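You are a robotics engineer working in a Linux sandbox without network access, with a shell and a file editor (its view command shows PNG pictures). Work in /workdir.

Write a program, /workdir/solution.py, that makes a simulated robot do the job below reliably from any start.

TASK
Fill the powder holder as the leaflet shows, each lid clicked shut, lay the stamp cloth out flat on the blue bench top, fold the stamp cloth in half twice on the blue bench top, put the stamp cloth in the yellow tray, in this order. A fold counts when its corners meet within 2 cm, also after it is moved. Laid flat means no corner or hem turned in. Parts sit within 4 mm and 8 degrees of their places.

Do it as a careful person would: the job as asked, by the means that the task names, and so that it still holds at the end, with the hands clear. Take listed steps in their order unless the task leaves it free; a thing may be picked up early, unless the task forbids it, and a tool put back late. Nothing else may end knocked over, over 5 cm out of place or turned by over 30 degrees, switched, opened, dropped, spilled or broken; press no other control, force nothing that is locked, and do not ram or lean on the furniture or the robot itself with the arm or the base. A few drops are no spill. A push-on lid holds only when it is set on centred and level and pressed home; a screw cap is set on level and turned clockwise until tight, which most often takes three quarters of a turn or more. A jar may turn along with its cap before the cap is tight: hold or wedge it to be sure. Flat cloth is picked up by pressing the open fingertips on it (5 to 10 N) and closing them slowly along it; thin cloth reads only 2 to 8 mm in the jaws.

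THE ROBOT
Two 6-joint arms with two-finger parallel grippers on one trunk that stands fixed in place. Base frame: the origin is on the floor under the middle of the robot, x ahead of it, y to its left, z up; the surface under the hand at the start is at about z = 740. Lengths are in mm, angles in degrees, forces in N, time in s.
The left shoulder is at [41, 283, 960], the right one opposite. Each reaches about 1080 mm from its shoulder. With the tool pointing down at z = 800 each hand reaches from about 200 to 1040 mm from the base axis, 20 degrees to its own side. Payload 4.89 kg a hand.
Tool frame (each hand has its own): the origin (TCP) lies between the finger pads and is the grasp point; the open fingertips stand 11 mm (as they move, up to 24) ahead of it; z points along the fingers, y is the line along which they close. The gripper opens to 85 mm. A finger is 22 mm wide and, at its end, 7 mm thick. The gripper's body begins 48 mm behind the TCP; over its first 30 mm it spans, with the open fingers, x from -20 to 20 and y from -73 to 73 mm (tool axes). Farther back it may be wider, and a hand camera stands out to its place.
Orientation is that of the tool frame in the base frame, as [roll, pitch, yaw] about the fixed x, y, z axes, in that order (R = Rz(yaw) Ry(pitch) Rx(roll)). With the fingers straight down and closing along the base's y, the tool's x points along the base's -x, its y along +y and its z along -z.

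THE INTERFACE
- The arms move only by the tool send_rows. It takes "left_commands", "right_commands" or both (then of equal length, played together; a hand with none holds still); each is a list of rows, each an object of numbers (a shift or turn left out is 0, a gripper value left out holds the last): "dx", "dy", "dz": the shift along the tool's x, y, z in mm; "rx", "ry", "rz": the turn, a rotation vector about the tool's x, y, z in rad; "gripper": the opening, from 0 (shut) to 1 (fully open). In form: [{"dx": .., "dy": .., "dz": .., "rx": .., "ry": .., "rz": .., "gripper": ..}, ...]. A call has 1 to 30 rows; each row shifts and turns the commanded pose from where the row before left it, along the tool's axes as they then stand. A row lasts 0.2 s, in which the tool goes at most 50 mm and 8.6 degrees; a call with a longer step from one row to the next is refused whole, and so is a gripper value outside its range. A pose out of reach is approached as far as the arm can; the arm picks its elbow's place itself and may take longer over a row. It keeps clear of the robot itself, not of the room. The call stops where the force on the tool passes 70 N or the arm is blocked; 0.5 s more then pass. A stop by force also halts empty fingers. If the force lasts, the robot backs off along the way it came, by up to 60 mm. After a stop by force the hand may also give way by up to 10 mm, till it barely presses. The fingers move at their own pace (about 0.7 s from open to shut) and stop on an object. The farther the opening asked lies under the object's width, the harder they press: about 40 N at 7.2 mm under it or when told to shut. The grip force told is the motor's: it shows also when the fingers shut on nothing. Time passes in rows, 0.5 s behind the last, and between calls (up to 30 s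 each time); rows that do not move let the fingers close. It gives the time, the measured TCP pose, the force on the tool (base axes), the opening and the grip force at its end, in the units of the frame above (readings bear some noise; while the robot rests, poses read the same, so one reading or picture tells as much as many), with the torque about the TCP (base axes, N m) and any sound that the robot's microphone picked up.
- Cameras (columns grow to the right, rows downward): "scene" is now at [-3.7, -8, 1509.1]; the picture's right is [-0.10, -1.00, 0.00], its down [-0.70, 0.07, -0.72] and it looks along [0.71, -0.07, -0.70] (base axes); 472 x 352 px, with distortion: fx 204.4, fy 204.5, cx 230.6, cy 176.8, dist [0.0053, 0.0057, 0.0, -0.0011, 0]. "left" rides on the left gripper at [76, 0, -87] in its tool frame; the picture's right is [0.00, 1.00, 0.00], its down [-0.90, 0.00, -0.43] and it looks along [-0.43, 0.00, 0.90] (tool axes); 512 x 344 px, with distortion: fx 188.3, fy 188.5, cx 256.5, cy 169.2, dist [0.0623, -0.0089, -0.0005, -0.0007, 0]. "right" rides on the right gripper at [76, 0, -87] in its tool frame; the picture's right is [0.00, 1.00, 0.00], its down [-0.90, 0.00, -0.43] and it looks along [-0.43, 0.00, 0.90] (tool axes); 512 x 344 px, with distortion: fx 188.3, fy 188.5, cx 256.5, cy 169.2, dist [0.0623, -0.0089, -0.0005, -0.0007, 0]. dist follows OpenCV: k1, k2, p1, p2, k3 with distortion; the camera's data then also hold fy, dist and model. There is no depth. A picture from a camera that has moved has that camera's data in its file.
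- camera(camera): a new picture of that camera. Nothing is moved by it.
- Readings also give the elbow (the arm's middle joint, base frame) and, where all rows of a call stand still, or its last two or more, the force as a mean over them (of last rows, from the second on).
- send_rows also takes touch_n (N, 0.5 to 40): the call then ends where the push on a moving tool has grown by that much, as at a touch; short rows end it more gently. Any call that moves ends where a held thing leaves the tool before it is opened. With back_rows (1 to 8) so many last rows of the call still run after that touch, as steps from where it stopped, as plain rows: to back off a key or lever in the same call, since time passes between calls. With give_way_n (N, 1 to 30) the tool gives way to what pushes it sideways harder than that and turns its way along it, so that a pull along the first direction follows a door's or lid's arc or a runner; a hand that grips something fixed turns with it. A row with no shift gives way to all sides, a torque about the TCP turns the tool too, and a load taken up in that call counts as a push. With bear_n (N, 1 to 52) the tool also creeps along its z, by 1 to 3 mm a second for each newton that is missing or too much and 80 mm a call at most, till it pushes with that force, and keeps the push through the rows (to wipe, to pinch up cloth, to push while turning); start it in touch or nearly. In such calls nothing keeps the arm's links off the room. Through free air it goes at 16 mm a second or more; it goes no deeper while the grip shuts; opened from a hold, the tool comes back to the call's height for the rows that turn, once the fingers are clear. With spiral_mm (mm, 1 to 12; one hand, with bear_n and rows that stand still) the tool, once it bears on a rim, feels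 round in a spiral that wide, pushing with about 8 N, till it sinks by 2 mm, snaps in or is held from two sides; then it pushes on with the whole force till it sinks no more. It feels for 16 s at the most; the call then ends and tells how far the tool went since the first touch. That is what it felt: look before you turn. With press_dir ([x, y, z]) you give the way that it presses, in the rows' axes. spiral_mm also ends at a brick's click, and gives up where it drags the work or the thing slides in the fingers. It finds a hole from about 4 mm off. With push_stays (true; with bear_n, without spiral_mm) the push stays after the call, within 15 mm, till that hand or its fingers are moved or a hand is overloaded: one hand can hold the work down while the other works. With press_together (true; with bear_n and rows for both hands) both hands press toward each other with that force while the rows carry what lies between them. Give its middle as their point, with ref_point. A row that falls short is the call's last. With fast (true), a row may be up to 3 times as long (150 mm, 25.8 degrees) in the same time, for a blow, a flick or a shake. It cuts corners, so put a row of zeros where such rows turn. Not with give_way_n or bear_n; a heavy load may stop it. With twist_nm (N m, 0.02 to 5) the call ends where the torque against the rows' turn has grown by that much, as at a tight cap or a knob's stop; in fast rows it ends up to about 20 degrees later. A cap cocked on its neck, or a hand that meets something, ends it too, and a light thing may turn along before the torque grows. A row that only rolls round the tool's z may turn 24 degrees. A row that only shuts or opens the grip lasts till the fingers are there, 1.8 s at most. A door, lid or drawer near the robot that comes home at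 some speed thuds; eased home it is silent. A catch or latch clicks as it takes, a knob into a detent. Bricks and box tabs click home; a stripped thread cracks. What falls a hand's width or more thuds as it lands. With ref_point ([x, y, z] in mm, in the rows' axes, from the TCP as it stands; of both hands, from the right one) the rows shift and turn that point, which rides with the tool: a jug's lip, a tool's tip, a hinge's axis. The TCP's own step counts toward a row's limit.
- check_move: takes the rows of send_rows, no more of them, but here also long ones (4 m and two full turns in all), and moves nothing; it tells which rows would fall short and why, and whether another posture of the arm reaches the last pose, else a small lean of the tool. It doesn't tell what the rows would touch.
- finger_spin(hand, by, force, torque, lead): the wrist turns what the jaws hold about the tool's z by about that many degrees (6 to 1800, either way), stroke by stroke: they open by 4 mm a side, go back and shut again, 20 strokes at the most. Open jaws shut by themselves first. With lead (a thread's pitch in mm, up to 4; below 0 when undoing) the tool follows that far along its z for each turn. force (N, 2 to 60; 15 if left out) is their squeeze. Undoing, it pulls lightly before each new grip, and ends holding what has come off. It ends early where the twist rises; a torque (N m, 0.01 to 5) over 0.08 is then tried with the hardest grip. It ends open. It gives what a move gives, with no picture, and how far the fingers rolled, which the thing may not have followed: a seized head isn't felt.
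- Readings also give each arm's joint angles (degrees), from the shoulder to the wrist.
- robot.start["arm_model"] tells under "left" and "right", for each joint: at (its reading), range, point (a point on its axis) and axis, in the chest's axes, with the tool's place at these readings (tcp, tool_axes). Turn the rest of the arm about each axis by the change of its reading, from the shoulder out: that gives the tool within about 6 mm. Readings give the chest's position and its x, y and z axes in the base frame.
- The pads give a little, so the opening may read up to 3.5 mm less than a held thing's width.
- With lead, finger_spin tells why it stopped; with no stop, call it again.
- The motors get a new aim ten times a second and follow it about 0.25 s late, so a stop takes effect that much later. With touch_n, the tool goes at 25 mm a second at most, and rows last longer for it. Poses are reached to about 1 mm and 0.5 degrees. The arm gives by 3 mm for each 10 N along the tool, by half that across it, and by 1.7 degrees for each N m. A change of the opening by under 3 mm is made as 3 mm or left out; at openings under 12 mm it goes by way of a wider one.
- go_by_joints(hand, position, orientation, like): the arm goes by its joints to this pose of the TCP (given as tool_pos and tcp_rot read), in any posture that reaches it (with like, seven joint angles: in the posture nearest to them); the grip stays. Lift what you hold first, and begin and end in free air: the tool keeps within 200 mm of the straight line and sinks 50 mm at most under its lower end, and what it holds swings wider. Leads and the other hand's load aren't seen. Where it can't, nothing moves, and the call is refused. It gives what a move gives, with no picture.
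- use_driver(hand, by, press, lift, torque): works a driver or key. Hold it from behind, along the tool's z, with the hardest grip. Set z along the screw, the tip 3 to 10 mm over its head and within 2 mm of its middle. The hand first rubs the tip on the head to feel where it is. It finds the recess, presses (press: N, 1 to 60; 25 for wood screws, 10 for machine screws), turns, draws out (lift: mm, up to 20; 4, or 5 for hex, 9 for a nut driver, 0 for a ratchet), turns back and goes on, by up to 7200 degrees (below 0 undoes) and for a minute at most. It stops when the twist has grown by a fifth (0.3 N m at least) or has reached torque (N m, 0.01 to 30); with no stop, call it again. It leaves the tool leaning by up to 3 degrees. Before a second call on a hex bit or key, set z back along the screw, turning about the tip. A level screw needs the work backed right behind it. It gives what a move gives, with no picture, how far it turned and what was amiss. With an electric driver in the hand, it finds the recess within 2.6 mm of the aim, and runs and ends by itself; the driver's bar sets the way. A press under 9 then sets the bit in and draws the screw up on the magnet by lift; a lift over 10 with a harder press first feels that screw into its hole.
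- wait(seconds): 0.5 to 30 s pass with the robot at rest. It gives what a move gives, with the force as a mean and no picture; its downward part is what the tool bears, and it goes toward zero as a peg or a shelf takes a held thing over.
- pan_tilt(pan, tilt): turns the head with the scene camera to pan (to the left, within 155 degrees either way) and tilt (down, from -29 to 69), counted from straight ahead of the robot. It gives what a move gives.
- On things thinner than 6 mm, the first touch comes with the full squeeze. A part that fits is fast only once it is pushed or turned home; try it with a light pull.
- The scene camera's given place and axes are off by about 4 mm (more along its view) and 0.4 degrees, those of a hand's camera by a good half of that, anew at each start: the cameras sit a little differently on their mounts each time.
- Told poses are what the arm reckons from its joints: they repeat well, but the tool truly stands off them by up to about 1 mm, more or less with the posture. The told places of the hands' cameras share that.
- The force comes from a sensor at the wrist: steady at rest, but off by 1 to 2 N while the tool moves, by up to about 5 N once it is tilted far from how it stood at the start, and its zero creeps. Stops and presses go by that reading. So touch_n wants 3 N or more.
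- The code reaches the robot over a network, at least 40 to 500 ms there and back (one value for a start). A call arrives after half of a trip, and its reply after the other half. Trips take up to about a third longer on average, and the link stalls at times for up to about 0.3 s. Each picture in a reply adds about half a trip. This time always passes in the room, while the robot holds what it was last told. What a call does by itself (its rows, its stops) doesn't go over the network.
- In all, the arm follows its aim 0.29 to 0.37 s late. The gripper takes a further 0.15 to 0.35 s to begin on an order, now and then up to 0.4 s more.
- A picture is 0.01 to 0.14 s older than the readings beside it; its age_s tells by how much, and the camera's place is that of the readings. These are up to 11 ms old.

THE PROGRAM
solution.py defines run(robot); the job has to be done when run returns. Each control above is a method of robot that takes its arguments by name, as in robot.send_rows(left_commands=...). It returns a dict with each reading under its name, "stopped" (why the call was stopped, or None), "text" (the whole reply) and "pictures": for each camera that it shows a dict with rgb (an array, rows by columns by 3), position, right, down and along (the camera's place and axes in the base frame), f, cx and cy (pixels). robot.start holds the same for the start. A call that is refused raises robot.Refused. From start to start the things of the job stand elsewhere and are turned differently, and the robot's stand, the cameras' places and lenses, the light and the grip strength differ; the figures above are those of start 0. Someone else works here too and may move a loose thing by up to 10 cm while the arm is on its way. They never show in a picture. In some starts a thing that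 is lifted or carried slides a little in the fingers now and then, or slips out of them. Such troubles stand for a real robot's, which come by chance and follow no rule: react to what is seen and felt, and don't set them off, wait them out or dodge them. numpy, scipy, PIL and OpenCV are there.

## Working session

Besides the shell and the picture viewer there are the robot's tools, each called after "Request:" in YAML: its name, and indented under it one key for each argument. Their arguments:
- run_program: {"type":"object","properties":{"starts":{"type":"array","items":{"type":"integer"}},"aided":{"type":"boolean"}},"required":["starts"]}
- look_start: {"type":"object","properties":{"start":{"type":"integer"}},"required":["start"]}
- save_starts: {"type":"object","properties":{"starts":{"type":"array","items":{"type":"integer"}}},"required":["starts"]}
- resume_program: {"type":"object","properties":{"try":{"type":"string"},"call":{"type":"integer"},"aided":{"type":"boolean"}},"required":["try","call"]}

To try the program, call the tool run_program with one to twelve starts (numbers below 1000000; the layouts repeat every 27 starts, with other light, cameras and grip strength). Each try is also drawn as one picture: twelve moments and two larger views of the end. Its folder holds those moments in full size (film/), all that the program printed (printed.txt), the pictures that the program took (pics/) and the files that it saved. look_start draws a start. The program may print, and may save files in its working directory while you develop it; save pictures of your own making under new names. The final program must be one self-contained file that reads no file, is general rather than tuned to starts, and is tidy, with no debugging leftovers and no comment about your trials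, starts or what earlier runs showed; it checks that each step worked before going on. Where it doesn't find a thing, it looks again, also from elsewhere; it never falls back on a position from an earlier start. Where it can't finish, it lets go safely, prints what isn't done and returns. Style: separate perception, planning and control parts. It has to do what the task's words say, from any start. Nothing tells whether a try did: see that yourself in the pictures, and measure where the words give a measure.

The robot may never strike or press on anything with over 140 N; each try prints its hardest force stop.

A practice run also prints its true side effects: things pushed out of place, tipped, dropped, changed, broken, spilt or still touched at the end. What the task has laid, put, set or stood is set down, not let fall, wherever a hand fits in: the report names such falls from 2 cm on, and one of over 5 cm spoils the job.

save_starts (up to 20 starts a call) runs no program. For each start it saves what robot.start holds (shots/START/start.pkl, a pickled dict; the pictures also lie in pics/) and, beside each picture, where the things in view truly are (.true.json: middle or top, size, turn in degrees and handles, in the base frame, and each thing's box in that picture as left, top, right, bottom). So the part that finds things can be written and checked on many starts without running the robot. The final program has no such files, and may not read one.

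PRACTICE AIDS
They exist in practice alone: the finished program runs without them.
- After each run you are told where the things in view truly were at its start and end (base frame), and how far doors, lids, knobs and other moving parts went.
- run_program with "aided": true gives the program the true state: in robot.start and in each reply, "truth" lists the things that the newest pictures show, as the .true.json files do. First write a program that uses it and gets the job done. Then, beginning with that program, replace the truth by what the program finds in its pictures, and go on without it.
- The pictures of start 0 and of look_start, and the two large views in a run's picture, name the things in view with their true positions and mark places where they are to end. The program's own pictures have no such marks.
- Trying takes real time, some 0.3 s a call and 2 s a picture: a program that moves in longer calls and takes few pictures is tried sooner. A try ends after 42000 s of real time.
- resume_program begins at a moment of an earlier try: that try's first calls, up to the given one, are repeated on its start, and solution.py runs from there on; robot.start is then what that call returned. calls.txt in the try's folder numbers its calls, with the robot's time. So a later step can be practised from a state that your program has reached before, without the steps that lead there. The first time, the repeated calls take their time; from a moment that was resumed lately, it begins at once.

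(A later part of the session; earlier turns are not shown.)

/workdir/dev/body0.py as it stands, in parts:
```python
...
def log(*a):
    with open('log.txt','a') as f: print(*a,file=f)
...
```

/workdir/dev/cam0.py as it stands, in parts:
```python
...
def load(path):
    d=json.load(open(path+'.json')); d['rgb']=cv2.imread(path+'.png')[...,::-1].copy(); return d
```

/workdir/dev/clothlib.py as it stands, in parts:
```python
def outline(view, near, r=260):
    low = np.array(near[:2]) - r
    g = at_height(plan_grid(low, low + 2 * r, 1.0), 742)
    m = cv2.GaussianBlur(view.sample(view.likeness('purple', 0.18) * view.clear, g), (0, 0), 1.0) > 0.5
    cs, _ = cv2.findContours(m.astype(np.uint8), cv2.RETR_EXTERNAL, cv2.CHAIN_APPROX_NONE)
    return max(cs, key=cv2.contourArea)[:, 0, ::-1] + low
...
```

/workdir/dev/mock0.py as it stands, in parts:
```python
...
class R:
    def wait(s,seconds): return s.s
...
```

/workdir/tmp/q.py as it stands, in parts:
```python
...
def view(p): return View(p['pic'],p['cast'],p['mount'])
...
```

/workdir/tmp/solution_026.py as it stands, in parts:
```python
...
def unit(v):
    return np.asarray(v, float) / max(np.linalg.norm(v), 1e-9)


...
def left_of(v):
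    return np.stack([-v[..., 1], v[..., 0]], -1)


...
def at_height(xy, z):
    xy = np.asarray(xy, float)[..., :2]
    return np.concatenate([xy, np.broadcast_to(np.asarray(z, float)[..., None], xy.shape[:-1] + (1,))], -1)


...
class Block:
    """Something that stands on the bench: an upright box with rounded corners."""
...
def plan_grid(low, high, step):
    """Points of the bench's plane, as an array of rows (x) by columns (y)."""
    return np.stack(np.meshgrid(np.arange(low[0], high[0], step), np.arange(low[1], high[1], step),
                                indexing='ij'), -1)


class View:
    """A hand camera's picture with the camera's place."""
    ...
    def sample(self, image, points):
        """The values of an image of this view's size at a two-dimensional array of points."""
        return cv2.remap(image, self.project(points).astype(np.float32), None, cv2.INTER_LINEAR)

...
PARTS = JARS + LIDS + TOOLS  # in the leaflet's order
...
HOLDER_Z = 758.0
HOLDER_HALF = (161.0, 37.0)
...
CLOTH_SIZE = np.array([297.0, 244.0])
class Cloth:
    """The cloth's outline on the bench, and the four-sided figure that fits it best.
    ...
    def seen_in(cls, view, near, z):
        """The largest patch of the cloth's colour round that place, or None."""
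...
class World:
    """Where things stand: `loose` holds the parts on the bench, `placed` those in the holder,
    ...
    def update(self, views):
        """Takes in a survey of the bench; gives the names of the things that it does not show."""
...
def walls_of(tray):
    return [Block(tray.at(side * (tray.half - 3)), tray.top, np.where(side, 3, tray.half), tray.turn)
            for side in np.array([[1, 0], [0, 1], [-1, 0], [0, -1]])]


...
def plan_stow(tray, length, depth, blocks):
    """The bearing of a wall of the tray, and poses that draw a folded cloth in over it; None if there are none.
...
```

View /workdir/tmp/a.png

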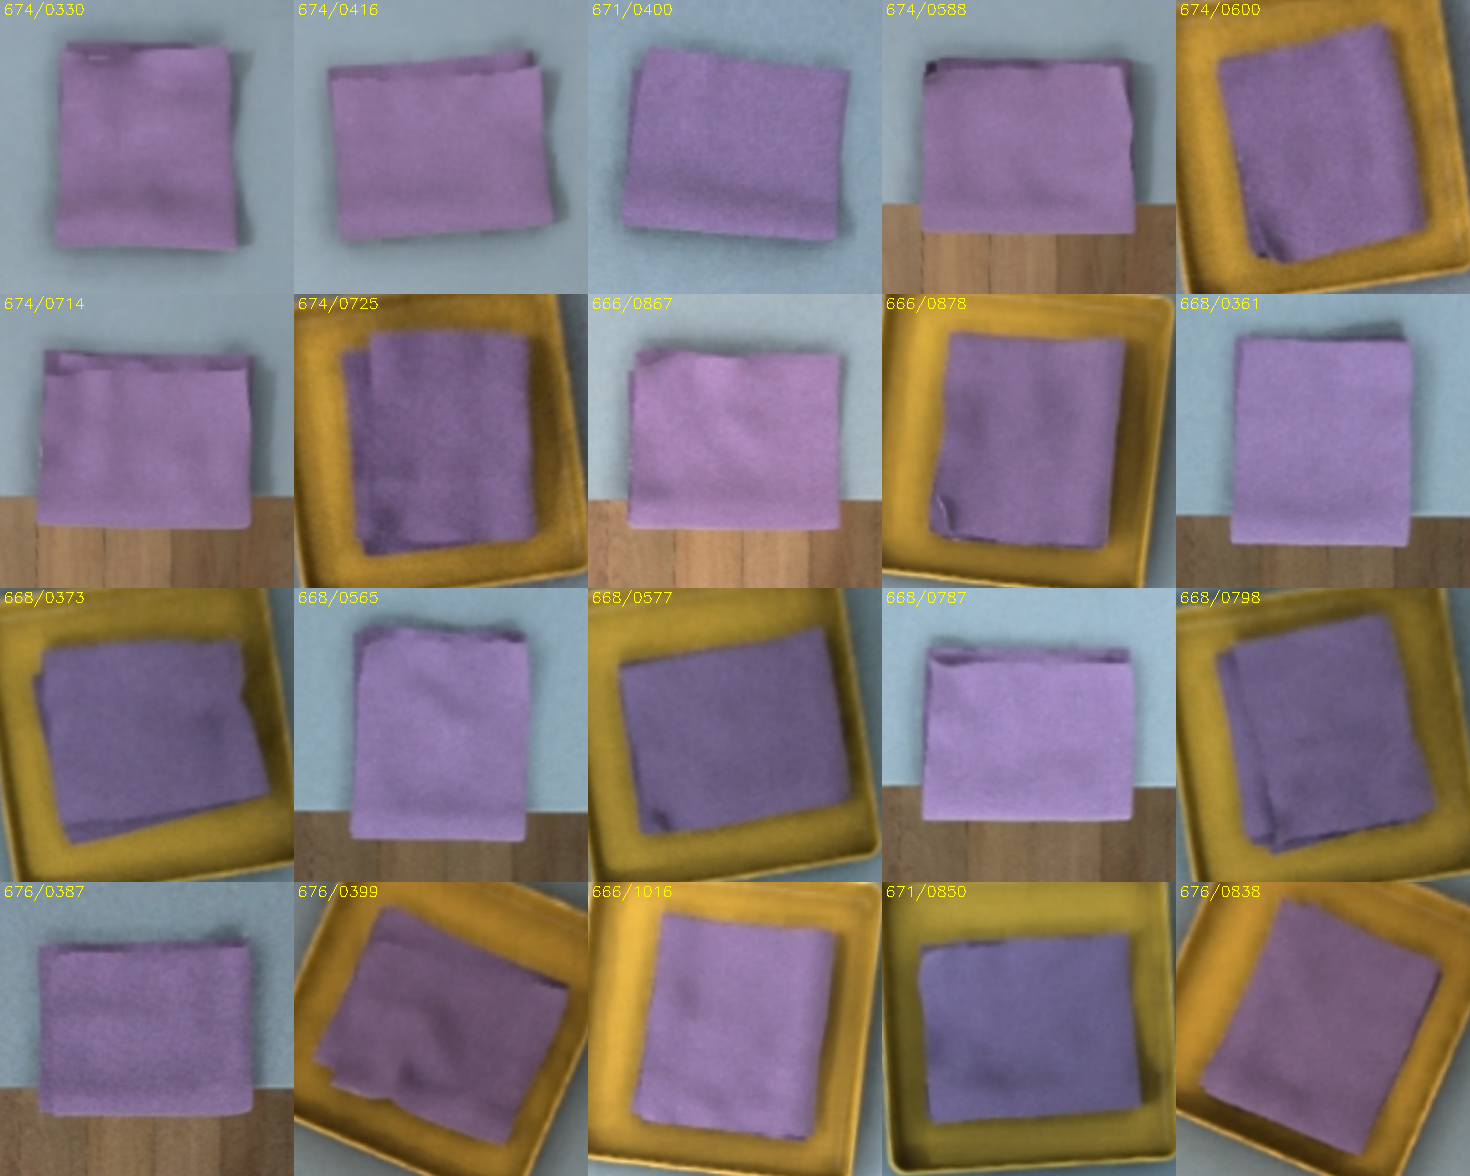

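```bash
cd /workdir && python3 tmp/rep.py 026 675 | sed -E 's/, /,/g; s/ t[0-9]+//; s/ g / /; s/ +/ /g' | cut -c1-80; python3 - <<'E'
import cv2, numpy as np
fs = [f'tmp/rep/674/{n:04d}.png' for n in (485,523,652,806,943,960,1053,1070,1305,1323,1337,1411,1489,1567,1613)]
ims=[cv2.resize(np.clip(cv2.imread(f)*1.4,0,255).astype(np.uint8),None,fx=.8,fy=.8,interpolation=cv2.INTER_AREA) for f in fs]
cv2.imwrite('tmp/a.png', np.vstack([np.hstack(ims[k:k+5]) for k in range(0,15,5)]))
E
```

```text
278 +278 0.435 [226,77,231,242] [32,3,21,19] c [729,-115] x0 594 
294 +16 0.567 [292,154,169,247] [15,25,10,14] c [748,5] x0 618 
311 +17 0.888 [274,241,257,241] [5,5,4,4] c [740,-6] x0 605 
318 +7 0.911 [285,240,263,242] [7,11,3,5] c [715,-6] x0 575 
333 +15 0.992 [295,243,297,244] [4,2,2,4] c [744,8] x0 594 FLAT
341 +8 0.992 [297,245,292,243] [3,4,4,1] c [728,6] x0 579 FLAT
350 +9 0.502 [246,148,246,149] [3,2,4,3] c [805,5] x0 731 l0 F1
357 +7 0.492 [243,147,245,145] [3,4,5,4] c [696,13] x0 571 l0 F1
366 +9 0.251 [149,121,151,122] [4,3,3,3] c [764,11] x0 702 l0 F2
368 none
375 +9 0.250 [150,121,150,121] [4,3,2,3] c [633,8] x0 572 l8 F2
387 +12 0.234 [136,123,143,123] [6,3,6,5] c [888,-430] x0 826 l8 F2
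401 +14 0.486 [354,204,329,57] [24,67,97,16] c [731,-68] x0 585 
403 +2 0.488 [307,249,423,62] [26,70,145,16] c [731,-66] x0 574 
410 +7 0.478 [449,293,251,65] [58,159,31,6] c [777,0] x0 621 
418 +8 0.491 [244,176,265,193] [30,14,60,60] c [781,8] x0 655 
425 +7 0.512 [235,80,533,344] [24,23,46,218] c [755,11] x0 625 
432 +7 0.506 [253,202,246,187] [29,22,54,51] c [754,9] x0 662 
448 +16 0.400 [36,257,227,244] [32,19,18,10] c [796,-34] x0 676 
456 +8 0.384 [257,206,175,69] [3,14,8,35] c [798,-36] x0 684 
463 +7 0.371 [260,188,170,78] [8,14,5,37] c [798,-39] x0 688 
477 +14 0.279 [236,144,245,86] [35,53,46,21] c [815,-38] x0 693 
493 +16 0.509 [18,240,298,337] [42,11,15,37] c [786,8] x0 658 
495 +2 0.505 [17,242,294,334] [43,10,16,33] c [786,9] x0 658 
511 +16 0.590 [258,204,225,159] [13,4,12,26] c [788,10] x0 679 
518 +7 0.548 [257,193,230,138] [15,6,9,15] c [660,-12] x0 563 l13 
533 +15 0.789 [240,237,233,242] [5,8,5,6] c [780,0] x0 648 
549 +16 0.903 [285,244,260,243] [12,8,15,5] c [761,33] x0 621 
557 +8 0.957 [293,241,287,241] [9,8,14,2] c [719,41] x0 571 
571 +14 0.978 [292,241,294,243] [7,4,5,5] c [757,7] x0 609 FLAT
578 +7 0.980 [292,242,295,243] [7,5,5,5] c [757,7] x0 609 FLAT
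585 +7 0.982 [293,243,294,244] [7,4,6,5] c [727,9] x0 580 FLAT
593 +8 0.500 [244,145,249,148] [3,2,4,3] c [806,11] x0 731 l0 F1
600 +7 0.491 [243,144,248,146] [4,5,4,5] c [697,13] x0 571 l8 F1
609 +9 0.254 [150,124,151,122] [6,5,4,3] c [765,8] x0 703 l8 F2
611 none
618 +9 0.253 [150,122,151,123] [6,5,3,3] c [634,9] x0 572 l9 F2
636 +18 0.252 [152,124,147,123] [8,5,2,3] c [634,9] x0 572 l12 F2
638 none
645 +9 0.251 [151,123,148,123] [8,4,3,4] c [631,9] x0 569 l12 F2
656 +11 0.246 [152,126,142,119] [11,3,4,3] c [888,-440] x0 819 l9 
670 +14 0.300 [295,186,96,123] [41,24,15,21] c [812,-81] x0 688 
685 +15 0.227 [214,69,154,183] [75,7,13,7] c [827,-53] x0 755 
699 +14 0.258 [217,150,161,71] [14,25,15,22] c [838,-33] x0 729 
712 +13 0.227 [203,80,186,146] [53,19,6,10] c [830,-42] x0 715 
726 +14 0.234 [135,84,206,147] [24,24,34,55] c [837,89] x0 726 
739 +13 0.316 [238,59,168,199] [56,35,23,16] c [824,117] x0 733 
741 +2 0.320 [247,49,197,202] [59,40,27,16] c [822,115] x0 732 
757 +16 0.270 [209,184,185,39] [5,23,12,7] c [805,23] x0 696 
770 +13 0.235 [181,158,216,30] [13,19,24,9] c [861,-52] x0 772 
783 +13 0.231 [77,83,319,313] [95,19,27,171] c [839,121] x0 742 
785 +2 0.234 [77,72,332,293] [88,17,17,154] c [840,120] x0 742 
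799 +14 0.319 [189,168,304,76] [16,6,59,20] c [798,103] x0 675 
814 +15 0.258 [321,104,337,35] [20,26,80,3] c [804,53] x0 733 
828 +14 0.267 [270,87,286,64] [31,2,55,28] c [789,-26] x0 653 
841 +13 0.268 [285,55,277,94] [56,27,29,9] c [775,-53] x0 627 
854 +13 0.332 [319,78,258,135] [39,30,47,77] c [727,-50] x0 582 
856 +2 0.332 [328,90,252,128] [45,30,72,76] c [727,-49] x0 572 
872 +16 0.703 [157,247,259,248] [11,64,9,11] c [751,-54] x0 607 
887 +15 0.651 [250,229,235,170] [8,20,12,11] c [769,19] x0 651 
903 +16 0.921 [271,245,276,244] [10,9,11,10] c [717,40] x0 575 
910 +7 0.865 [251,243,270,245] [7,7,13,10] c [736,39] x0 604 
917 +7 0.968 [286,241,298,244] [8,6,10,8] c [719,39] x0 572 
931 +14 0.989 [293,244,293,246] [6,8,3,6] c [753,2] x0 601 FLAT
945 +14 0.991 [294,244,292,246] [6,6,3,4] c [753,2] x0 601 FLAT
953 +8 0.983 [291,243,293,245] [8,7,3,5] c [727,-4] x0 578 FLAT
961 +8 0.503 [243,146,251,149] [4,3,4,5] c [805,-3] x0 730 l0 F1
968 +7 0.490 [243,145,249,144] [3,5,6,4] c [694,13] x0 569 l10 F1
976 +8 0.254 [149,122,153,122] [3,4,3,4] c [765,12] x0 703 l8 F2
978 none
985 +9 0.252 [149,122,152,122] [4,5,3,3] c [635,9] x0 574 l8 F2
997 +12 0.251 [156,135,146,121] [1,32,6,5] c [891,-421] x0 822 
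1010 +13 0.304 [121,107,283,190] [7,9,16,62] c [823,-88] x0 712 
1012 +2 0.305 [120,107,284,190] [13,9,16,61] c [825,-84] x0 713 
1023 +11 0.305 [119,108,285,191] [12,9,16,62] c [825,-84] x0 713 
1034 +11 0.305 [119,106,285,192] [13,10,16,63] c [824,-84] x0 713 
1045 +11 0.306 [119,107,285,191] [12,10,16,61] c [825,-84] x0 713 
1061 +16 0.448 [116,226,260,206] [16,35,13,42] c [803,9] x0 680 
1076 +15 0.632 [116,283,265,238] [4,10,22,6] c [754,-18] x0 622 
1083 +7 0.632 [283,261,237,120] [12,23,6,5] c [679,-23] x0 577 
1098 +15 0.987 [295,242,295,244] [3,3,5,0] c [745,14] x0 596 FLAT
1105 +7 0.985 [294,242,294,243] [2,2,4,2] c [727,16] x0 579 FLAT
1113 +8 0.500 [247,149,247,145] [1,4,3,6] c [805,14] x0 729 l0 F1
1120 +7 0.491 [241,146,248,144] [1,3,3,6] c [697,11] x0 571 l8 F1
1128 +8 0.253 [150,122,148,124] [6,3,3,3] c [765,6] x0 703 l8 F2
1130 none
1137 +9 0.250 [149,122,149,121] [6,3,2,2] c [634,9] x0 572 l8 F2
1155 +18 0.251 [149,123,149,121] [6,3,2,3] c [634,9] x0 572 l8 F2
1157 none
1164 +9 0.247 [148,119,148,122] [5,3,2,3] c [630,9] x0 569 l8 F2
1176 +12 0.228 [132,121,147,119] [5,2,4,9] c [892,-440] x0 828 l0 
1189 +13 0.484 [323,98,198,259] [38,23,10,20] c [750,-65] x0 598 
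1204 +15 0.665 [229,245,242,175] [7,16,8,9] c [764,-8] x0 634 
1212 +8 0.671 [235,224,243,187] [1,17,9,8] c [687,-31] x0 578 
1226 +14 0.984 [286,244,299,243] [9,3,8,5] c [744,10] x0 595 
1236 +10 0.981 [286,243,299,243] [7,3,8,5] c [744,10] x0 595 
1251 +15 0.852 [290,221,296,200] [6,4,9,5] c [716,23] x0 608 
1258 +7 0.859 [288,218,295,209] [3,5,8,5] c [687,24] x0 574 
1273 +15 0.984 [292,244,292,245] [2,1,6,5] c [717,15] x0 592 FLAT
1279 +6 0.986 [292,245,292,244] [3,1,6,4] c [717,15] x0 592 FLAT
1286 +7 0.987 [291,245,294,244] [4,1,8,4] c [707,19] x0 581 FLAT
1293 +7 0.985 [291,246,293,243] [2,1,8,5] c [707,19] x0 580 FLAT
1300 +7 0.983 [292,245,291,244] [2,1,8,5] c [707,18] x0 580 FLAT
1311 +11 0.982 [292,246,291,243] [4,2,8,4] c [707,19] x0 580 FLAT
1318 +7 0.983 [292,246,291,244] [2,1,9,5] c [707,19] x0 580 FLAT
1325 +7 0.983 [291,246,290,244] [3,1,9,3] c [707,18] x0 579 FLAT
1332 +7 0.983 [291,245,291,245] [2,1,8,4] c [707,18] x0 580 FLAT
1343 +11 0.983 [291,246,290,244] [2,1,8,4] c [707,18] x0 580 FLAT
1351 +8 0.983 [292,245,290,245] [2,1,8,4] c [706,18] x0 579 FLAT
1358 +7 0.982 [292,246,289,245] [2,1,8,4] c [707,18] x0 579 
1365 +7 0.984 [292,245,290,246] [3,1,8,4] c [707,18] x0 579 FLAT
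1376 +11 0.983 [292,246,290,244] [2,2,8,4] c [707,18] x0 579 FLAT
1383 +7 0.982 [292,245,290,245] [2,1,9,4] c [707,18] x0 579 FLAT
1390 +7 0.983 [292,246,290,245] [2,1,9,4] c [707,18] x0 580 FLAT
1397 +7 0.982 [291,245,290,245] [2,1,9,4] c [706,18] x0 579 FLAT
1408 +11 0.983 [292,245,290,245] [3,1,8,4] c [706,18] x0 579 FLAT
1415 +7 0.982 [292,244,290,246] [3,1,9,4] c [707,18] x0 580 FLAT
1422 +7 0.981 [291,244,290,245] [2,1,8,5] c [706,18] x0 580 FLAT
1430 +8 0.982 [292,245,290,245] [2,2,8,4] c [707,18] x0 580 FLAT
1441 +11 0.981 [292,245,290,245] [2,2,8,4] c [707,18] x0 580 FLAT
1448 +7 0.981 [291,245,289,244] [3,1,8,3] c [706,18] x0 579 
1455 +7 0.981 [292,245,290,245] [2,1,8,3] c [706,18] x0 580 FLAT
1462 +7 0.980 [292,245,289,244] [4,2,8,3] c [706,18] x0 580 
1473 +11 0.980 [292,244,289,245] [2,2,8,4] c [706,18] x0 579 
1480 +7 0.980 [291,244,290,245] [3,1,8,4] c [706,18] x0 580 FLAT
1487 +7 0.981 [292,244,290,246] [2,1,8,4] c [706,18] x0 580 FLAT
1494 +7 0.980 [292,245,290,245] [3,1,8,4] c [706,18] x0 580 FLAT
1505 +11 0.980 [291,244,289,245] [3,1,8,4] c [706,18] x0 580 
1512 +7 0.980 [292,244,289,245] [2,1,8,4] c [706,18] x0 580 
1520 +8 0.981 [292,244,290,245] [2,1,8,4] c [706,18] x0 580 FLAT
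1527 +7 0.981 [292,244,290,245] [3,1,8,4] c [706,18] x0 580 FLAT
1535 +8 0.496 [294,121,298,123] [1,3,5,7] c [769,22] x0 705 l0 F1
1542 +7 0.483 [289,119,292,122] [3,3,5,7] c [720,15] x0 569 l9 F1
1550 +8 0.259 [152,124,147,128] [9,3,4,3] c [806,7] x0 729 l0 F2
1552 none
1559 +9 0.256 [146,128,151,124] [3,3,8,2] c [647,11] x0 571 l0 F2
1570 +11 0.251 [152,122,146,122] [8,2,4,4] c [888,-423] x0 809 l0 F2
```

View /workdir/tmp/a.png

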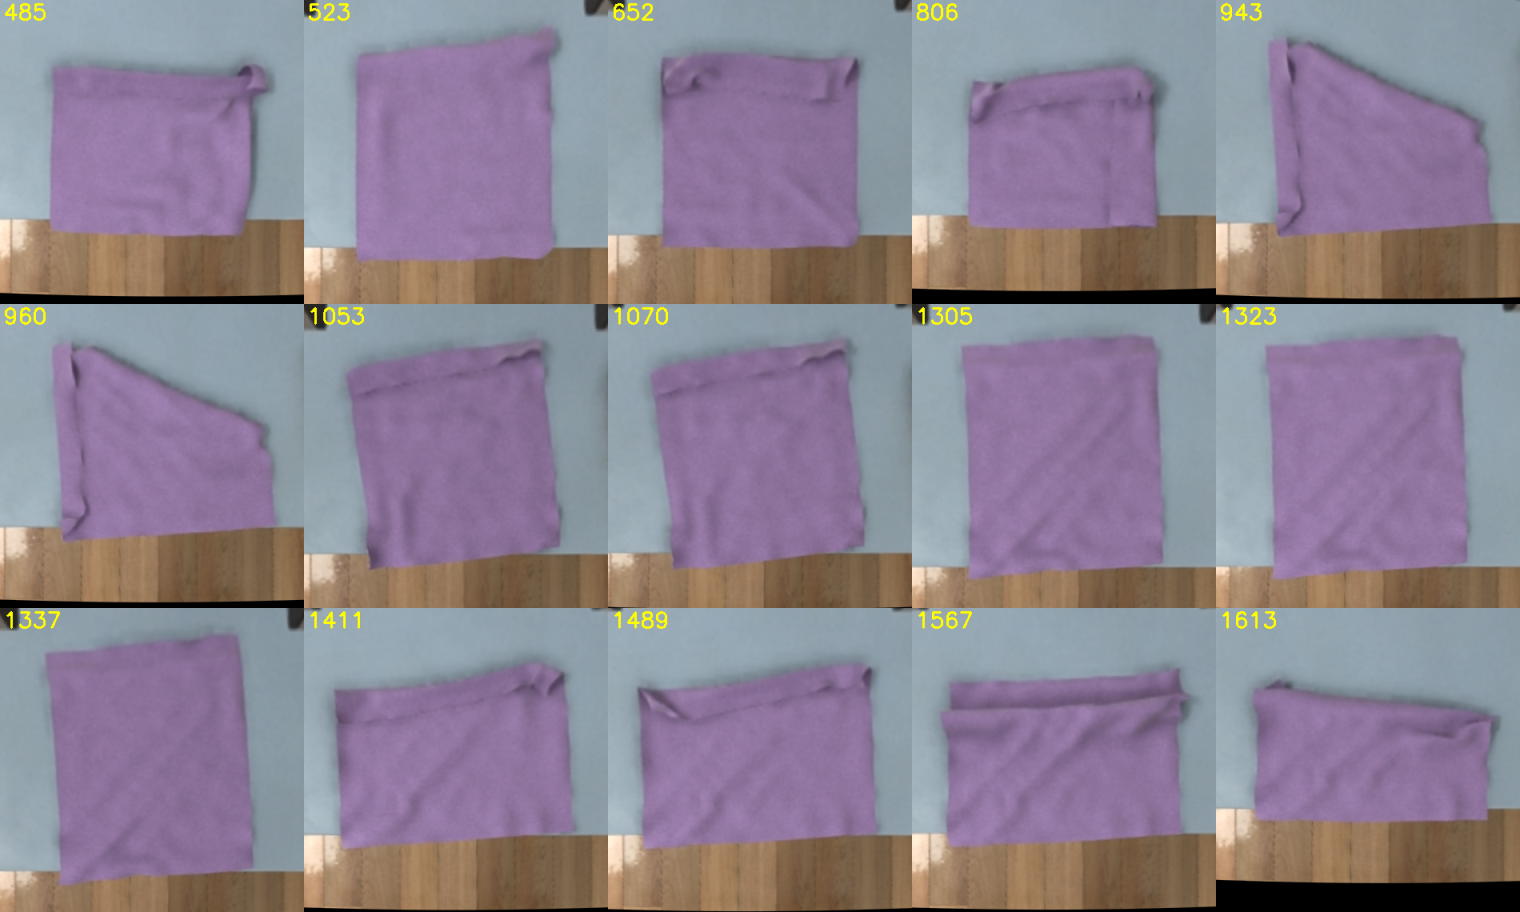

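```bash
cd /workdir && python3 - <<'E'
import glob, re
for f in sorted(glob.glob('runs/02[345]_start*/log.txt')):
    t = 0; out = []
    for l in open(f):
        m = re.match(r'L\d+ p\d+ t(\d+)', l)
        if m: t = int(m[1])
        m = re.match(r'\s+take \d+ \[([\d.]+), ([\d.]+)\] \[(-?\d+), (-?\d+)\]', l)
        if m and max(float(m[1]), float(m[2])) < 2.1: out.append(f'{t}:{m[3]},{m[4]}')
    if len(out) > 3: print(f[5:17], *out)
E
python3 - <<'E'
import cv2, numpy as np
fs = [f'/workdir/tmp/rep/{s}/{n:04d}.png' for s, n in [(675,375),(675,387),(675,645),(675,656),(675,985),(675,997),(675,1164),(675,1176),(675,1559),(675,1570)]]
ims=[]
for f in fs:
    im=cv2.imread(f)[85:295,85:295]; im=cv2.resize(np.clip(im*1.4,0,255).astype(np.uint8),None,fx=1.4,fy=1.4,interpolation=cv2.INTER_CUBIC); cv2.putText(im,f[17:-4],(3,14),0,.5,(0,255,255),1); ims.append(im)
cv2.imwrite('/workdir/tmp/a.png', np.vstack([np.hstack(ims[0::2]), np.hstack(ims[1::2])]))
E
```

```text
024_start653 540:1,-4 637:-1,-1 730:-1,-2 972:4,-3
025_start655 717:4,-1 981:0,1 1040:1,-1 1295:4,-1
025_start657 482:-2,4 528:-2,3 1079:-1,1 1137:-2,1
025_start663 613:1,9 671:2,5 996:0,6 1043:-1,4
025_start665 596:1,2 644:2,2 852:2,1 911:2,1 1339:0,1 1386:2,2
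```

View /workdir/tmp/a.png

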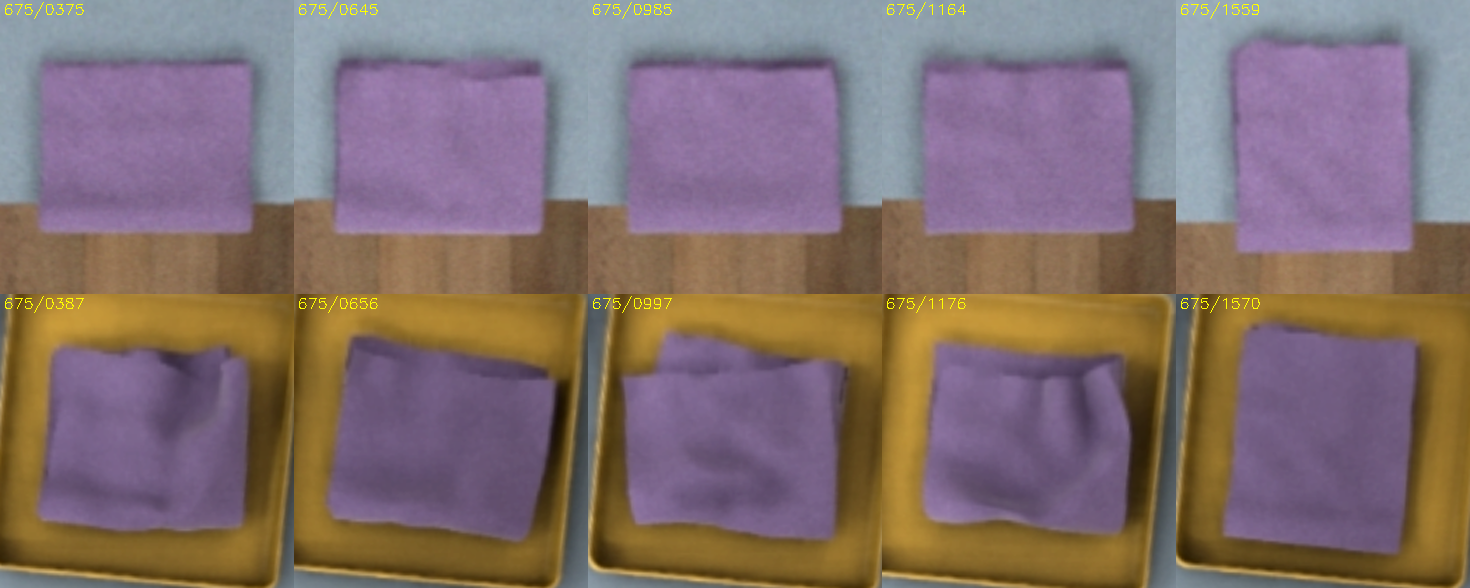

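```bash
cd /workdir && cat > tmp/packs.py <<'E'
import glob, pickle, itertools, numpy as np, cv2
G = {}; exec(open('/workdir/tmp/solution_026.py').read(), G); globals().update({k: v for k, v in G.items() if not k.startswith('__')})
def ledges(c):
    widths = np.arange(8, 24); res = {}
    for name, far, f in (('mean', 40, np.mean), ('med40', 40, np.median), ('med50', 50, np.median), ('med60', 60, np.median)):
        found = [0]
        for k, way in itertools.product(range(4), (1, -1)):
            along = unit(c.corners[(k + way) % 4] - c.corners[k])
            strip = c.corners[k] + plan_grid((8, 0), (far, 30), 1.0) @ np.array([along, way * left_of(along)])
            light = f(c.view.sample(c.view.colour, at_height(strip, c.z))[..., 2], axis=0)
            rise = np.minimum(light[widths + 3], light[widths + 6]) - light[widths - 3]
            if rise.max() > 0.08: found.append(widths[rise.argmax()])
        res[name] = int(max(found))
    return res
if __name__ == '__main__':
    rows = []
    for f in sorted(glob.glob('/workdir/runs/0[12]*_start*/pic_*.pkl')):
        if int(f.split('runs/')[1][:3]) < 19: continue
        P = pickle.load(open(f, 'rb')); t = P['truth'].get('stamp cloth')
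        if not t or t['lies_open'] > 0.31 or abs(P['pic']['position'][2] - 1127) > 4: continue
        q = np.array(t['own_corners']); d = max(np.linalg.norm(a - b) for a, b in itertools.combinations(q, 2))
        if d > 70: continue
        v = View(P['pic'], P['cast'], P['mount']); mid = np.array(t['centre'][:2])
        tray = mid[1] < -250
        c = Cloth.seen_in(v, mid, 747 if tray else 742)
        if c is None or not c.whole: continue
        ex = c.sides - np.tile(CLOTH_SIZE / 2, 2)
        rows.append((d, f[14:26] + f[-8:-4], tray, ex.max(), ex.min(), c.gaps.max(), ledges(c), c.outline[:, 0].min()))
    pickle.dump(rows, open('/workdir/tmp/packs.pkl', 'wb'))
    print(len(rows))
    for d, n, tray, hi, lo, g, L, x0 in sorted(rows, key=lambda r: r[0]):
        geo = hi < 8.5 and lo > -13 and g < 10
        if d > 17 or not geo or max(L.values()) >= 13: print(f'{d:.0f}', n, 'T' if tray else '-', f'{hi:.0f} {lo:.0f} g{g:.0f}', 'geo' if geo else '', *L.values())
E
time python3 tmp/packs.py
```

```text
150
9 024_start647_060 - 10 -2 g8  8 9 8 8
10 025_start662_068 - 10 -0 g9  9 8 8 8
12 020_start638_032 - 7 0 g6 geo 12 13 11 11
13 019_start627_069 - 9 -2 g9  9 0 8 8
13 019_start622_061 T -18 -53 g7  0 0 0 9
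14 019_start620_068 - 8 0 g11  12 12 10 10
14 019_start618_061 T -10 -26 g15  11 9 12 22
14 020_start637_028 - -0 -4 g6 geo 18 18 8 8
14 020_start637_031 - 5 -4 g6 geo 23 23 23 23
15 019_start620_070 T -6 -28 g16  8 8 8 8
15 024_start653_062 - 7 -1 g5 geo 15 15 15 15
16 020_start638_049 - 6 -1 g11  8 8 8 8
16 019_start628_066 - 5 0 g8 geo 20 18 18 20
16 024_start653_060 - 8 -1 g6 geo 12 12 13 12
17 020_start638_036 T 11 -4 g8  8 9 8 8
17 019_start624_056 - 4 1 g6 geo 0 0 0 0
17 024_start642_057 - 8 2 g11  10 11 9 0
17 025_start655_075 - 10 -2 g7  8 8 8 8
17 020_start638_033 - 3 0 g6 geo 11 10 11 8
18 019_start624_071 T 11 -2 g12  8 8 8 8
18 025_start663_089 - 4 0 g4 geo 0 0 0 0
18 019_start617_092 - 3 -1 g4 geo 0 0 0 0
18 024_start645_068 - 4 -1 g4 geo 11 11 11 11
18 019_start624_068 - 6 -1 g5 geo 0 0 8 8
19 019_start619_053 - 5 1 g6 geo 0 0 8 0
19 019_start619_054 - 6 1 g5 geo 0 0 0 0
19 024_start645_066 - 5 -1 g5 geo 9 10 9 9
19 019_start619_051 - 4 1 g7 geo 8 8 0 0
20 019_start626_060 - 7 1 g11  0 8 0 0
20 025_start656_059 - 4 2 g6 geo 0 0 0 0
20 019_start624_059 T -16 -48 g10  8 8 8 0
20 019_start624_070 - 6 -2 g4 geo 0 8 0 0
20 020_start640_051 - 7 -1 g5 geo 16 17 17 17
21 019_start625_069 T -13 -32 g22  23 23 23 23
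21 019_start621_069 - 13 1 g12  0 0 8 8
21 019_start628_067 T 12 -2 g15  17 13 12 11
21 019_start626_062 - 5 2 g10 geo 8 8 8 8
21 025_start656_057 - 5 3 g6 geo 0 0 0 0
21 020_start640_052 - 6 -1 g6 geo 16 16 17 17
21 025_start665_067 - 3 -1 g4 geo 15 15 15 15
21 024_start650_071 - 8 -1 g4 geo 14 13 14 14
22 019_start619_055 T 0 -6 g11  8 8 8 0
22 019_start626_063 T -9 -26 g17  20 20 19 20
22 025_start663_087 - 5 3 g5 geo 0 0 0 0
22 019_start617_075 - 6 -3 g4 geo 0 0 0 0
23 020_start640_054 - 5 2 g5 geo 17 21 18 17
23 019_start617_076 T 5 -29 g13  23 19 22 23
23 024_start650_069 - 8 -1 g4 geo 14 14 15 15
23 020_start637_034 T 6 -6 g8 geo 14 14 13 14
23 019_start617_073 - 6 -1 g6 geo 0 0 0 0
27 024_start645_071 T 1 -3 g12  17 17 16 16
27 025_start665_092 T 14 -11 g12  9 9 8 8
28 025_start663_073 - 6 -4 g13  11 11 12 8
29 020_start640_057 T 6 -4 g12  22 21 21 21
30 024_start650_074 T 11 -3 g16  21 20 20 20
30 025_start657_056 - 8 2 g11  12 8 8 8
32 019_start629_062 T 5 -8 g7 geo 8 8 8 8
33 022_start629_012 T 6 -4 g8 geo 0 0 0 0
37 024_start647_064 T 20 -7 g28  23 23 12 11
real	0m23.440s
user	0m18.128s
sys	0m4.545s
```

```bash
cd /workdir && cat > tmp/st.py <<'E'
import numpy as np
G = {}; exec(open('/workdir/tmp/solution_026.py').read(), G); globals().update({k: v for k, v in G.items() if not k.startswith('__')})
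data = {666: ((894,-432,-97),(777,387,-37)), 667: ((905,-445,-65),(1028,-137,-107)), 668: ((760,-362,-81),(994,-189,74)), 669: ((790,-438,-97),(993,-193,73)),
 670: ((772,-431,-79),(993,-185,-107)), 671: ((908,-429,-87),(1011,-144,-119)), 672: ((861,-357,-78),(1017,-59,81)), 673: ((807,-367,-89),(790,419,-56)),
 674: ((744,-343,-81),(1010,-88,82)), 675: ((895,-431,-95),(1016,-152,-111)), 676: ((787,-451,-113),(997,-210,-109)), 677: ((870,-459,-67),(1004,-89,84))}
for s, (t, h) in data.items():
    w = World(); w.tray = Block(t[:2], 762, (105, 100), t[2]); w.holder = Block(h[:2], HOLDER_Z, HOLDER_HALF, h[2]); w.placed = list(PARTS)
    blocks = [b for b in w.blocks() if b is not w.tray] + walls_of(w.tray)
    out = []
    for L, D in ((101, 122), (126, 148)):
        r = plan_stow(w.tray, L, D, blocks)
        out.append(r and (round(r[0]), r[1][1][3:].round().tolist(), r[1][-1][3:].round().tolist()))
    print(s, *out)
E
python3 tmp/st.py; for f in runs/02[45]_start*/log.txt; do echo $(echo $f | cut -c6-17) $(grep -A6 "entry" $f | grep -E "entry|^L[0-9]" | sed -E 's/\.0\b//g; s/^L.* d (\[[^]]*\]).*/\1/; s/, /,/g' | head -2); done
```

```text
666 (83, [-7.0, -0.0, 0.0], [-7.0, -0.0, 28.0]) (83, [-7.0, -0.0, 0.0], [-7.0, -0.0, 28.0])
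667 (115, [25.0, 8.0, -0.0], [21.0, 7.0, 28.0]) (115, [25.0, 8.0, -0.0], [23.0, 8.0, 18.0])
668 (99, [9.0, -0.0, 0.0], [9.0, -0.0, 28.0]) (99, [9.0, -0.0, 0.0], [9.0, -0.0, 28.0])
669 (83, [-7.0, -0.0, 0.0], [-7.0, -0.0, 28.0]) (83, [-7.0, -0.0, 0.0], [-7.0, -0.0, 28.0])
670 (101, [11.0, -0.0, 0.0], [11.0, -0.0, 28.0]) (101, [11.0, -0.0, 0.0], [11.0, -0.0, 28.0])
671 (3, [-87.0, 0.0, 30.0], [-87.0, -0.0, 28.0]) (3, [-87.0, 0.0, 30.0], [-87.0, -0.0, 18.0])
672 (102, [12.0, -0.0, 0.0], [12.0, -0.0, 28.0]) (102, [12.0, -0.0, 0.0], [12.0, -0.0, 28.0])
673 (91, [1.0, -0.0, 0.0], [1.0, -0.0, 28.0]) (91, [1.0, -0.0, 0.0], [1.0, -0.0, 28.0])
674 (99, [9.0, -0.0, 0.0], [9.0, -0.0, 28.0]) (99, [9.0, -0.0, 0.0], [9.0, -0.0, 28.0])
675 (-5, [-95.0, -0.0, 30.0], [-95.0, -0.0, 28.0]) (-5, [-95.0, -0.0, 30.0], [-95.0, -0.0, 18.0])
676 (-23, [-113.0, -0.0, 0.0], [-113.0, -0.0, 28.0]) (-23, [-113.0, -0.0, 0.0], [-113.0, -0.0, 18.0])
677 (113, [23.0, -0.0, 0.0], [23.0, -0.0, 28.0]) (113, [23.0, 8.0, 0.0], [19.0, 7.0, 28.0])
024_start642 entry 83 len 129 151 [-7,-0,0] [-7,0,18] [6,6,9,2,10,6]
024_start643 entry 101 len 102 123 [11,-0,0] [11,-0,28] [6,9,6,8,15,5]
024_start644 entry 4 len 103 124 [-86,0,30] [-86,-0,28] [12,11,4,8,13,10]
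024_start645 entry 12 len 126 148 [-78,-0,15] [-78,-0,28] [11,20,17,15,27,17]
024_start646 entry 90 len 129 151 [0,-0,0] [0,-0,18] [5,6,3,8,9,7]
024_start647 entry 9 len 126 148 [-81,-0,0] [-81,-0,28] [36,7,8,29,36,11]
024_start648 entry -5 len 100 122 [-95,0,30] [-95,0,28] [11,5,5,7,12,6]
024_start649 entry -24 len 128 149 [-114,-0,0] [-114,-0,28] [8,5,8,8,13,6]
024_start650 entry 114 len 127 148 [24,-0,0] [24,0,18] [22,19,10,22,29,19]
024_start651 entry 86 len 101 122 [-4,-0,0] [-4,0,28] [14,7,6,9,12,12]
024_start652
024_start653 entry 101 len 104 124 [11,-0,0] [11,-0,28] [45,153,68,144,197,98]
025_start654 entry 98 len 103 124 [8,-0,0] [8,0,28] [11,5,9,7,6,14]
025_start655 entry 97 len 129 149 [7,-0,0] [7,-0,18] [15,5,9,9,11,12]
025_start656 entry -11 len 131 152 [-101,-0,30] [-101,-0,18] [8,7,10,12,6,10]
025_start657 entry -20 len 105 126 [-110,-0,15] [-110,-0,28] [13,12,4,7,8,13]
025_start658 entry 60 len 100 123 [-30,-0,0] [-30,-0,28] [14,4,14,16,13,12]
025_start659 entry 67 len 130 150 [-23,-0,0] [-23,-0,18] [5,1,7,9,6,7]
025_start660 entry 79 len 102 125 [-11,-0,0] [-11,0,28] [9,9,5,5,10,8]
025_start661 entry 13 len 100 123 [-77,-0,15] [-77,0,28] [6,3,5,5,10,1]
025_start662 entry -4 len 127 150 [-94,-0,0] [-94,0,28] [3,2,5,7,4,7]
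025_start663 entry 105 len 129 150 [15,-0,0] [15,-0,18] [6,15,5,9,8,14]
025_start664 entry 86 len 102 122 [-4,-0,0] [-4,0,28] [10,3,5,4,9,7]
025_start665 entry 145 len 125 148 [55,-0,0] [55,-0,28] [5,8,4,5,8,8]
```

```bash
cd /workdir && cat > solution.py <<'E'
import time
def run(robot):
    t0 = time.time()
    with open('log.txt', 'w') as f:
        for k in range(115):
            r = robot.wait(seconds=30)
            print(round(r['clock']), r['left_contact_force'], r['right_contact_force'], round(time.time() - t0), file=f, flush=True)
            if time.time() - t0 > 1500: break
E
```

```text
(no output)
```

Request:
run_program:
  starts: [674,675]
  aided: true

```text
start 674: the program ran to its end; ended at 1927 s after 63 calls; force stops 0; side effects: none; picture: runs/027_start674/film.png
truly, at the start (base frame, mm): powder holder middle [986.0, -57.0, 749.0], turned 136.0 degrees; champagne powder jar middle [925.0, 138.0, 757.0], turned -15.0 degrees; white powder jar middle [746.0, 112.0, 757.0], turned 152.0 degrees; teal powder jar middle [784.0, 344.0, 757.0], turned -12.0 degrees; ruby powder jar middle [738.0, 188.0, 757.0], turned -66.0 degrees; anti static dabber middle [905.0, 504.0, 776.0], turned 97.0 degrees; powder brush middle [690.0, 448.0, 776.0], turned 81.0 degrees; gold jar lid middle [654.0, 307.0, 746.0], turned -43.0 degrees; white jar lid middle [662.0, 150.0, 746.0], turned 158.0 degrees; teal jar lid middle [730.0, 524.0, 746.0], turned 152.0 degrees; red jar lid middle [823.0, 422.0, 746.0], turned -171.0 degrees; stamp cloth middle [748.0, -10.0, 756.0], its own corners [[760.0, 59.0, 743.0], [822.0, 22.0, 741.0], [801.0, -137.0, 752.0], [634.0, -33.0, 741.0]], 34% lying open; blue bench top top [869.0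, 25.0, 740.0], turned -90.0 degrees; cloth tray top [744.0, -343.0, 744.0], turned -81.0 degrees; yellow tray middle [744.0, -343.0, 751.0], turned -81.0 degrees; powder leaflet middle [1038.0, 414.0, 873.0], turned -88.0 degrees
truly, at the end (base frame, mm): powder holder middle [986.0, -57.0, 749.0], turned 136.0 degrees; champagne powder jar middle [925.0, 138.0, 757.0], turned -15.0 degrees; white powder jar middle [746.0, 112.0, 757.0], turned 152.0 degrees; teal powder jar middle [784.0, 344.0, 757.0], turned -12.0 degrees; ruby powder jar middle [738.0, 188.0, 757.0], turned -66.0 degrees; anti static dabber middle [905.0, 504.0, 776.0], turned 97.0 degrees; powder brush middle [690.0, 448.0, 776.0], turned 81.0 degrees; gold jar lid middle [654.0, 307.0, 746.0], turned -43.0 degrees; white jar lid middle [662.0, 150.0, 746.0], turned 158.0 degrees; teal jar lid middle [730.0, 524.0, 746.0], turned 152.0 degrees; red jar lid middle [823.0, 422.0, 746.0], turned -171.0 degrees; stamp cloth middle [748.0, -10.0, 756.0], its own corners [[760.0, 59.0, 743.0], [822.0, 22.0, 741.0], [801.0, -137.0, 752.0], [634.0, -33.0, 741.0]], 34% lying open; blue bench top top [869.0, 25.0, 740.0], turned -90.0 degrees; cloth tray top [744.0, -343.0, 744.0], turned -81.0 degrees; yellow tray middle [744.0, -343.0, 751.0], turned -81.0 degrees; powder leaflet middle [1038.0, 414.0, 873.0], turned -88.0 degrees

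start 675: the program ran to its end; ended at 1990 s after 65 calls; force stops 0; side effects: none; picture: runs/027_start675/film.png
truly, at the start (base frame, mm): powder holder middle [955.0, -74.0, 749.0], turned -79.0 degrees; champagne powder jar middle [674.0, 254.0, 757.0], turned 85.0 degrees; white powder jar middle [888.0, 189.0, 757.0], turned -171.0 degrees; teal powder jar middle [818.0, 186.0, 757.0], turned -174.0 degrees; ruby powder jar middle [852.0, 288.0, 757.0], turned -60.0 degrees; anti static dabber middle [742.0, 183.0, 776.0], turned -162.0 degrees; powder brush middle [639.0, 392.0, 776.0], turned 37.0 degrees; gold jar lid middle [897.0, 397.0, 746.0], turned -177.0 degrees; white jar lid middle [772.0, 82.0, 746.0], turned 94.0 degrees; teal jar lid middle [707.0, 441.0, 746.0], turned -73.0 degrees; red jar lid middle [770.0, 259.0, 746.0], turned 154.0 degrees; stamp cloth middle [747.0, -94.0, 753.0], its own corners [[764.0, -11.0, 741.0], [824.0, -54.0, 741.0], [821.0, -214.0, 741.0], [594.0, -141.0, 741.0]], 45% lying open; blue bench top top [869.0, -75.0, 740.0], turned -90.0 degrees
truly, at the end (base frame, mm): powder holder middle [955.0, -74.0, 749.0], turned -79.0 degrees; champagne powder jar middle [674.0, 254.0, 757.0], turned 85.0 degrees; white powder jar middle [888.0, 189.0, 757.0], turned -171.0 degrees; teal powder jar middle [818.0, 186.0, 757.0], turned -174.0 degrees; ruby powder jar middle [852.0, 288.0, 757.0], turned -60.0 degrees; anti static dabber middle [742.0, 183.0, 776.0], turned -162.0 degrees; powder brush middle [639.0, 392.0, 776.0], turned 37.0 degrees; gold jar lid middle [897.0, 397.0, 746.0], turned -177.0 degrees; white jar lid middle [772.0, 82.0, 746.0], turned 94.0 degrees; teal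 jar lid middle [707.0, 441.0, 746.0], turned -73.0 degrees; red jar lid middle [770.0, 259.0, 746.0], turned 154.0 degrees; stamp cloth middle [747.0, -94.0, 753.0], its own corners [[764.0, -11.0, 741.0], [824.0, -54.0, 741.0], [821.0, -214.0, 741.0], [594.0, -141.0, 741.0]], 45% lying open; blue bench top top [869.0, -75.0, 740.0], turned -90.0 degrees
```

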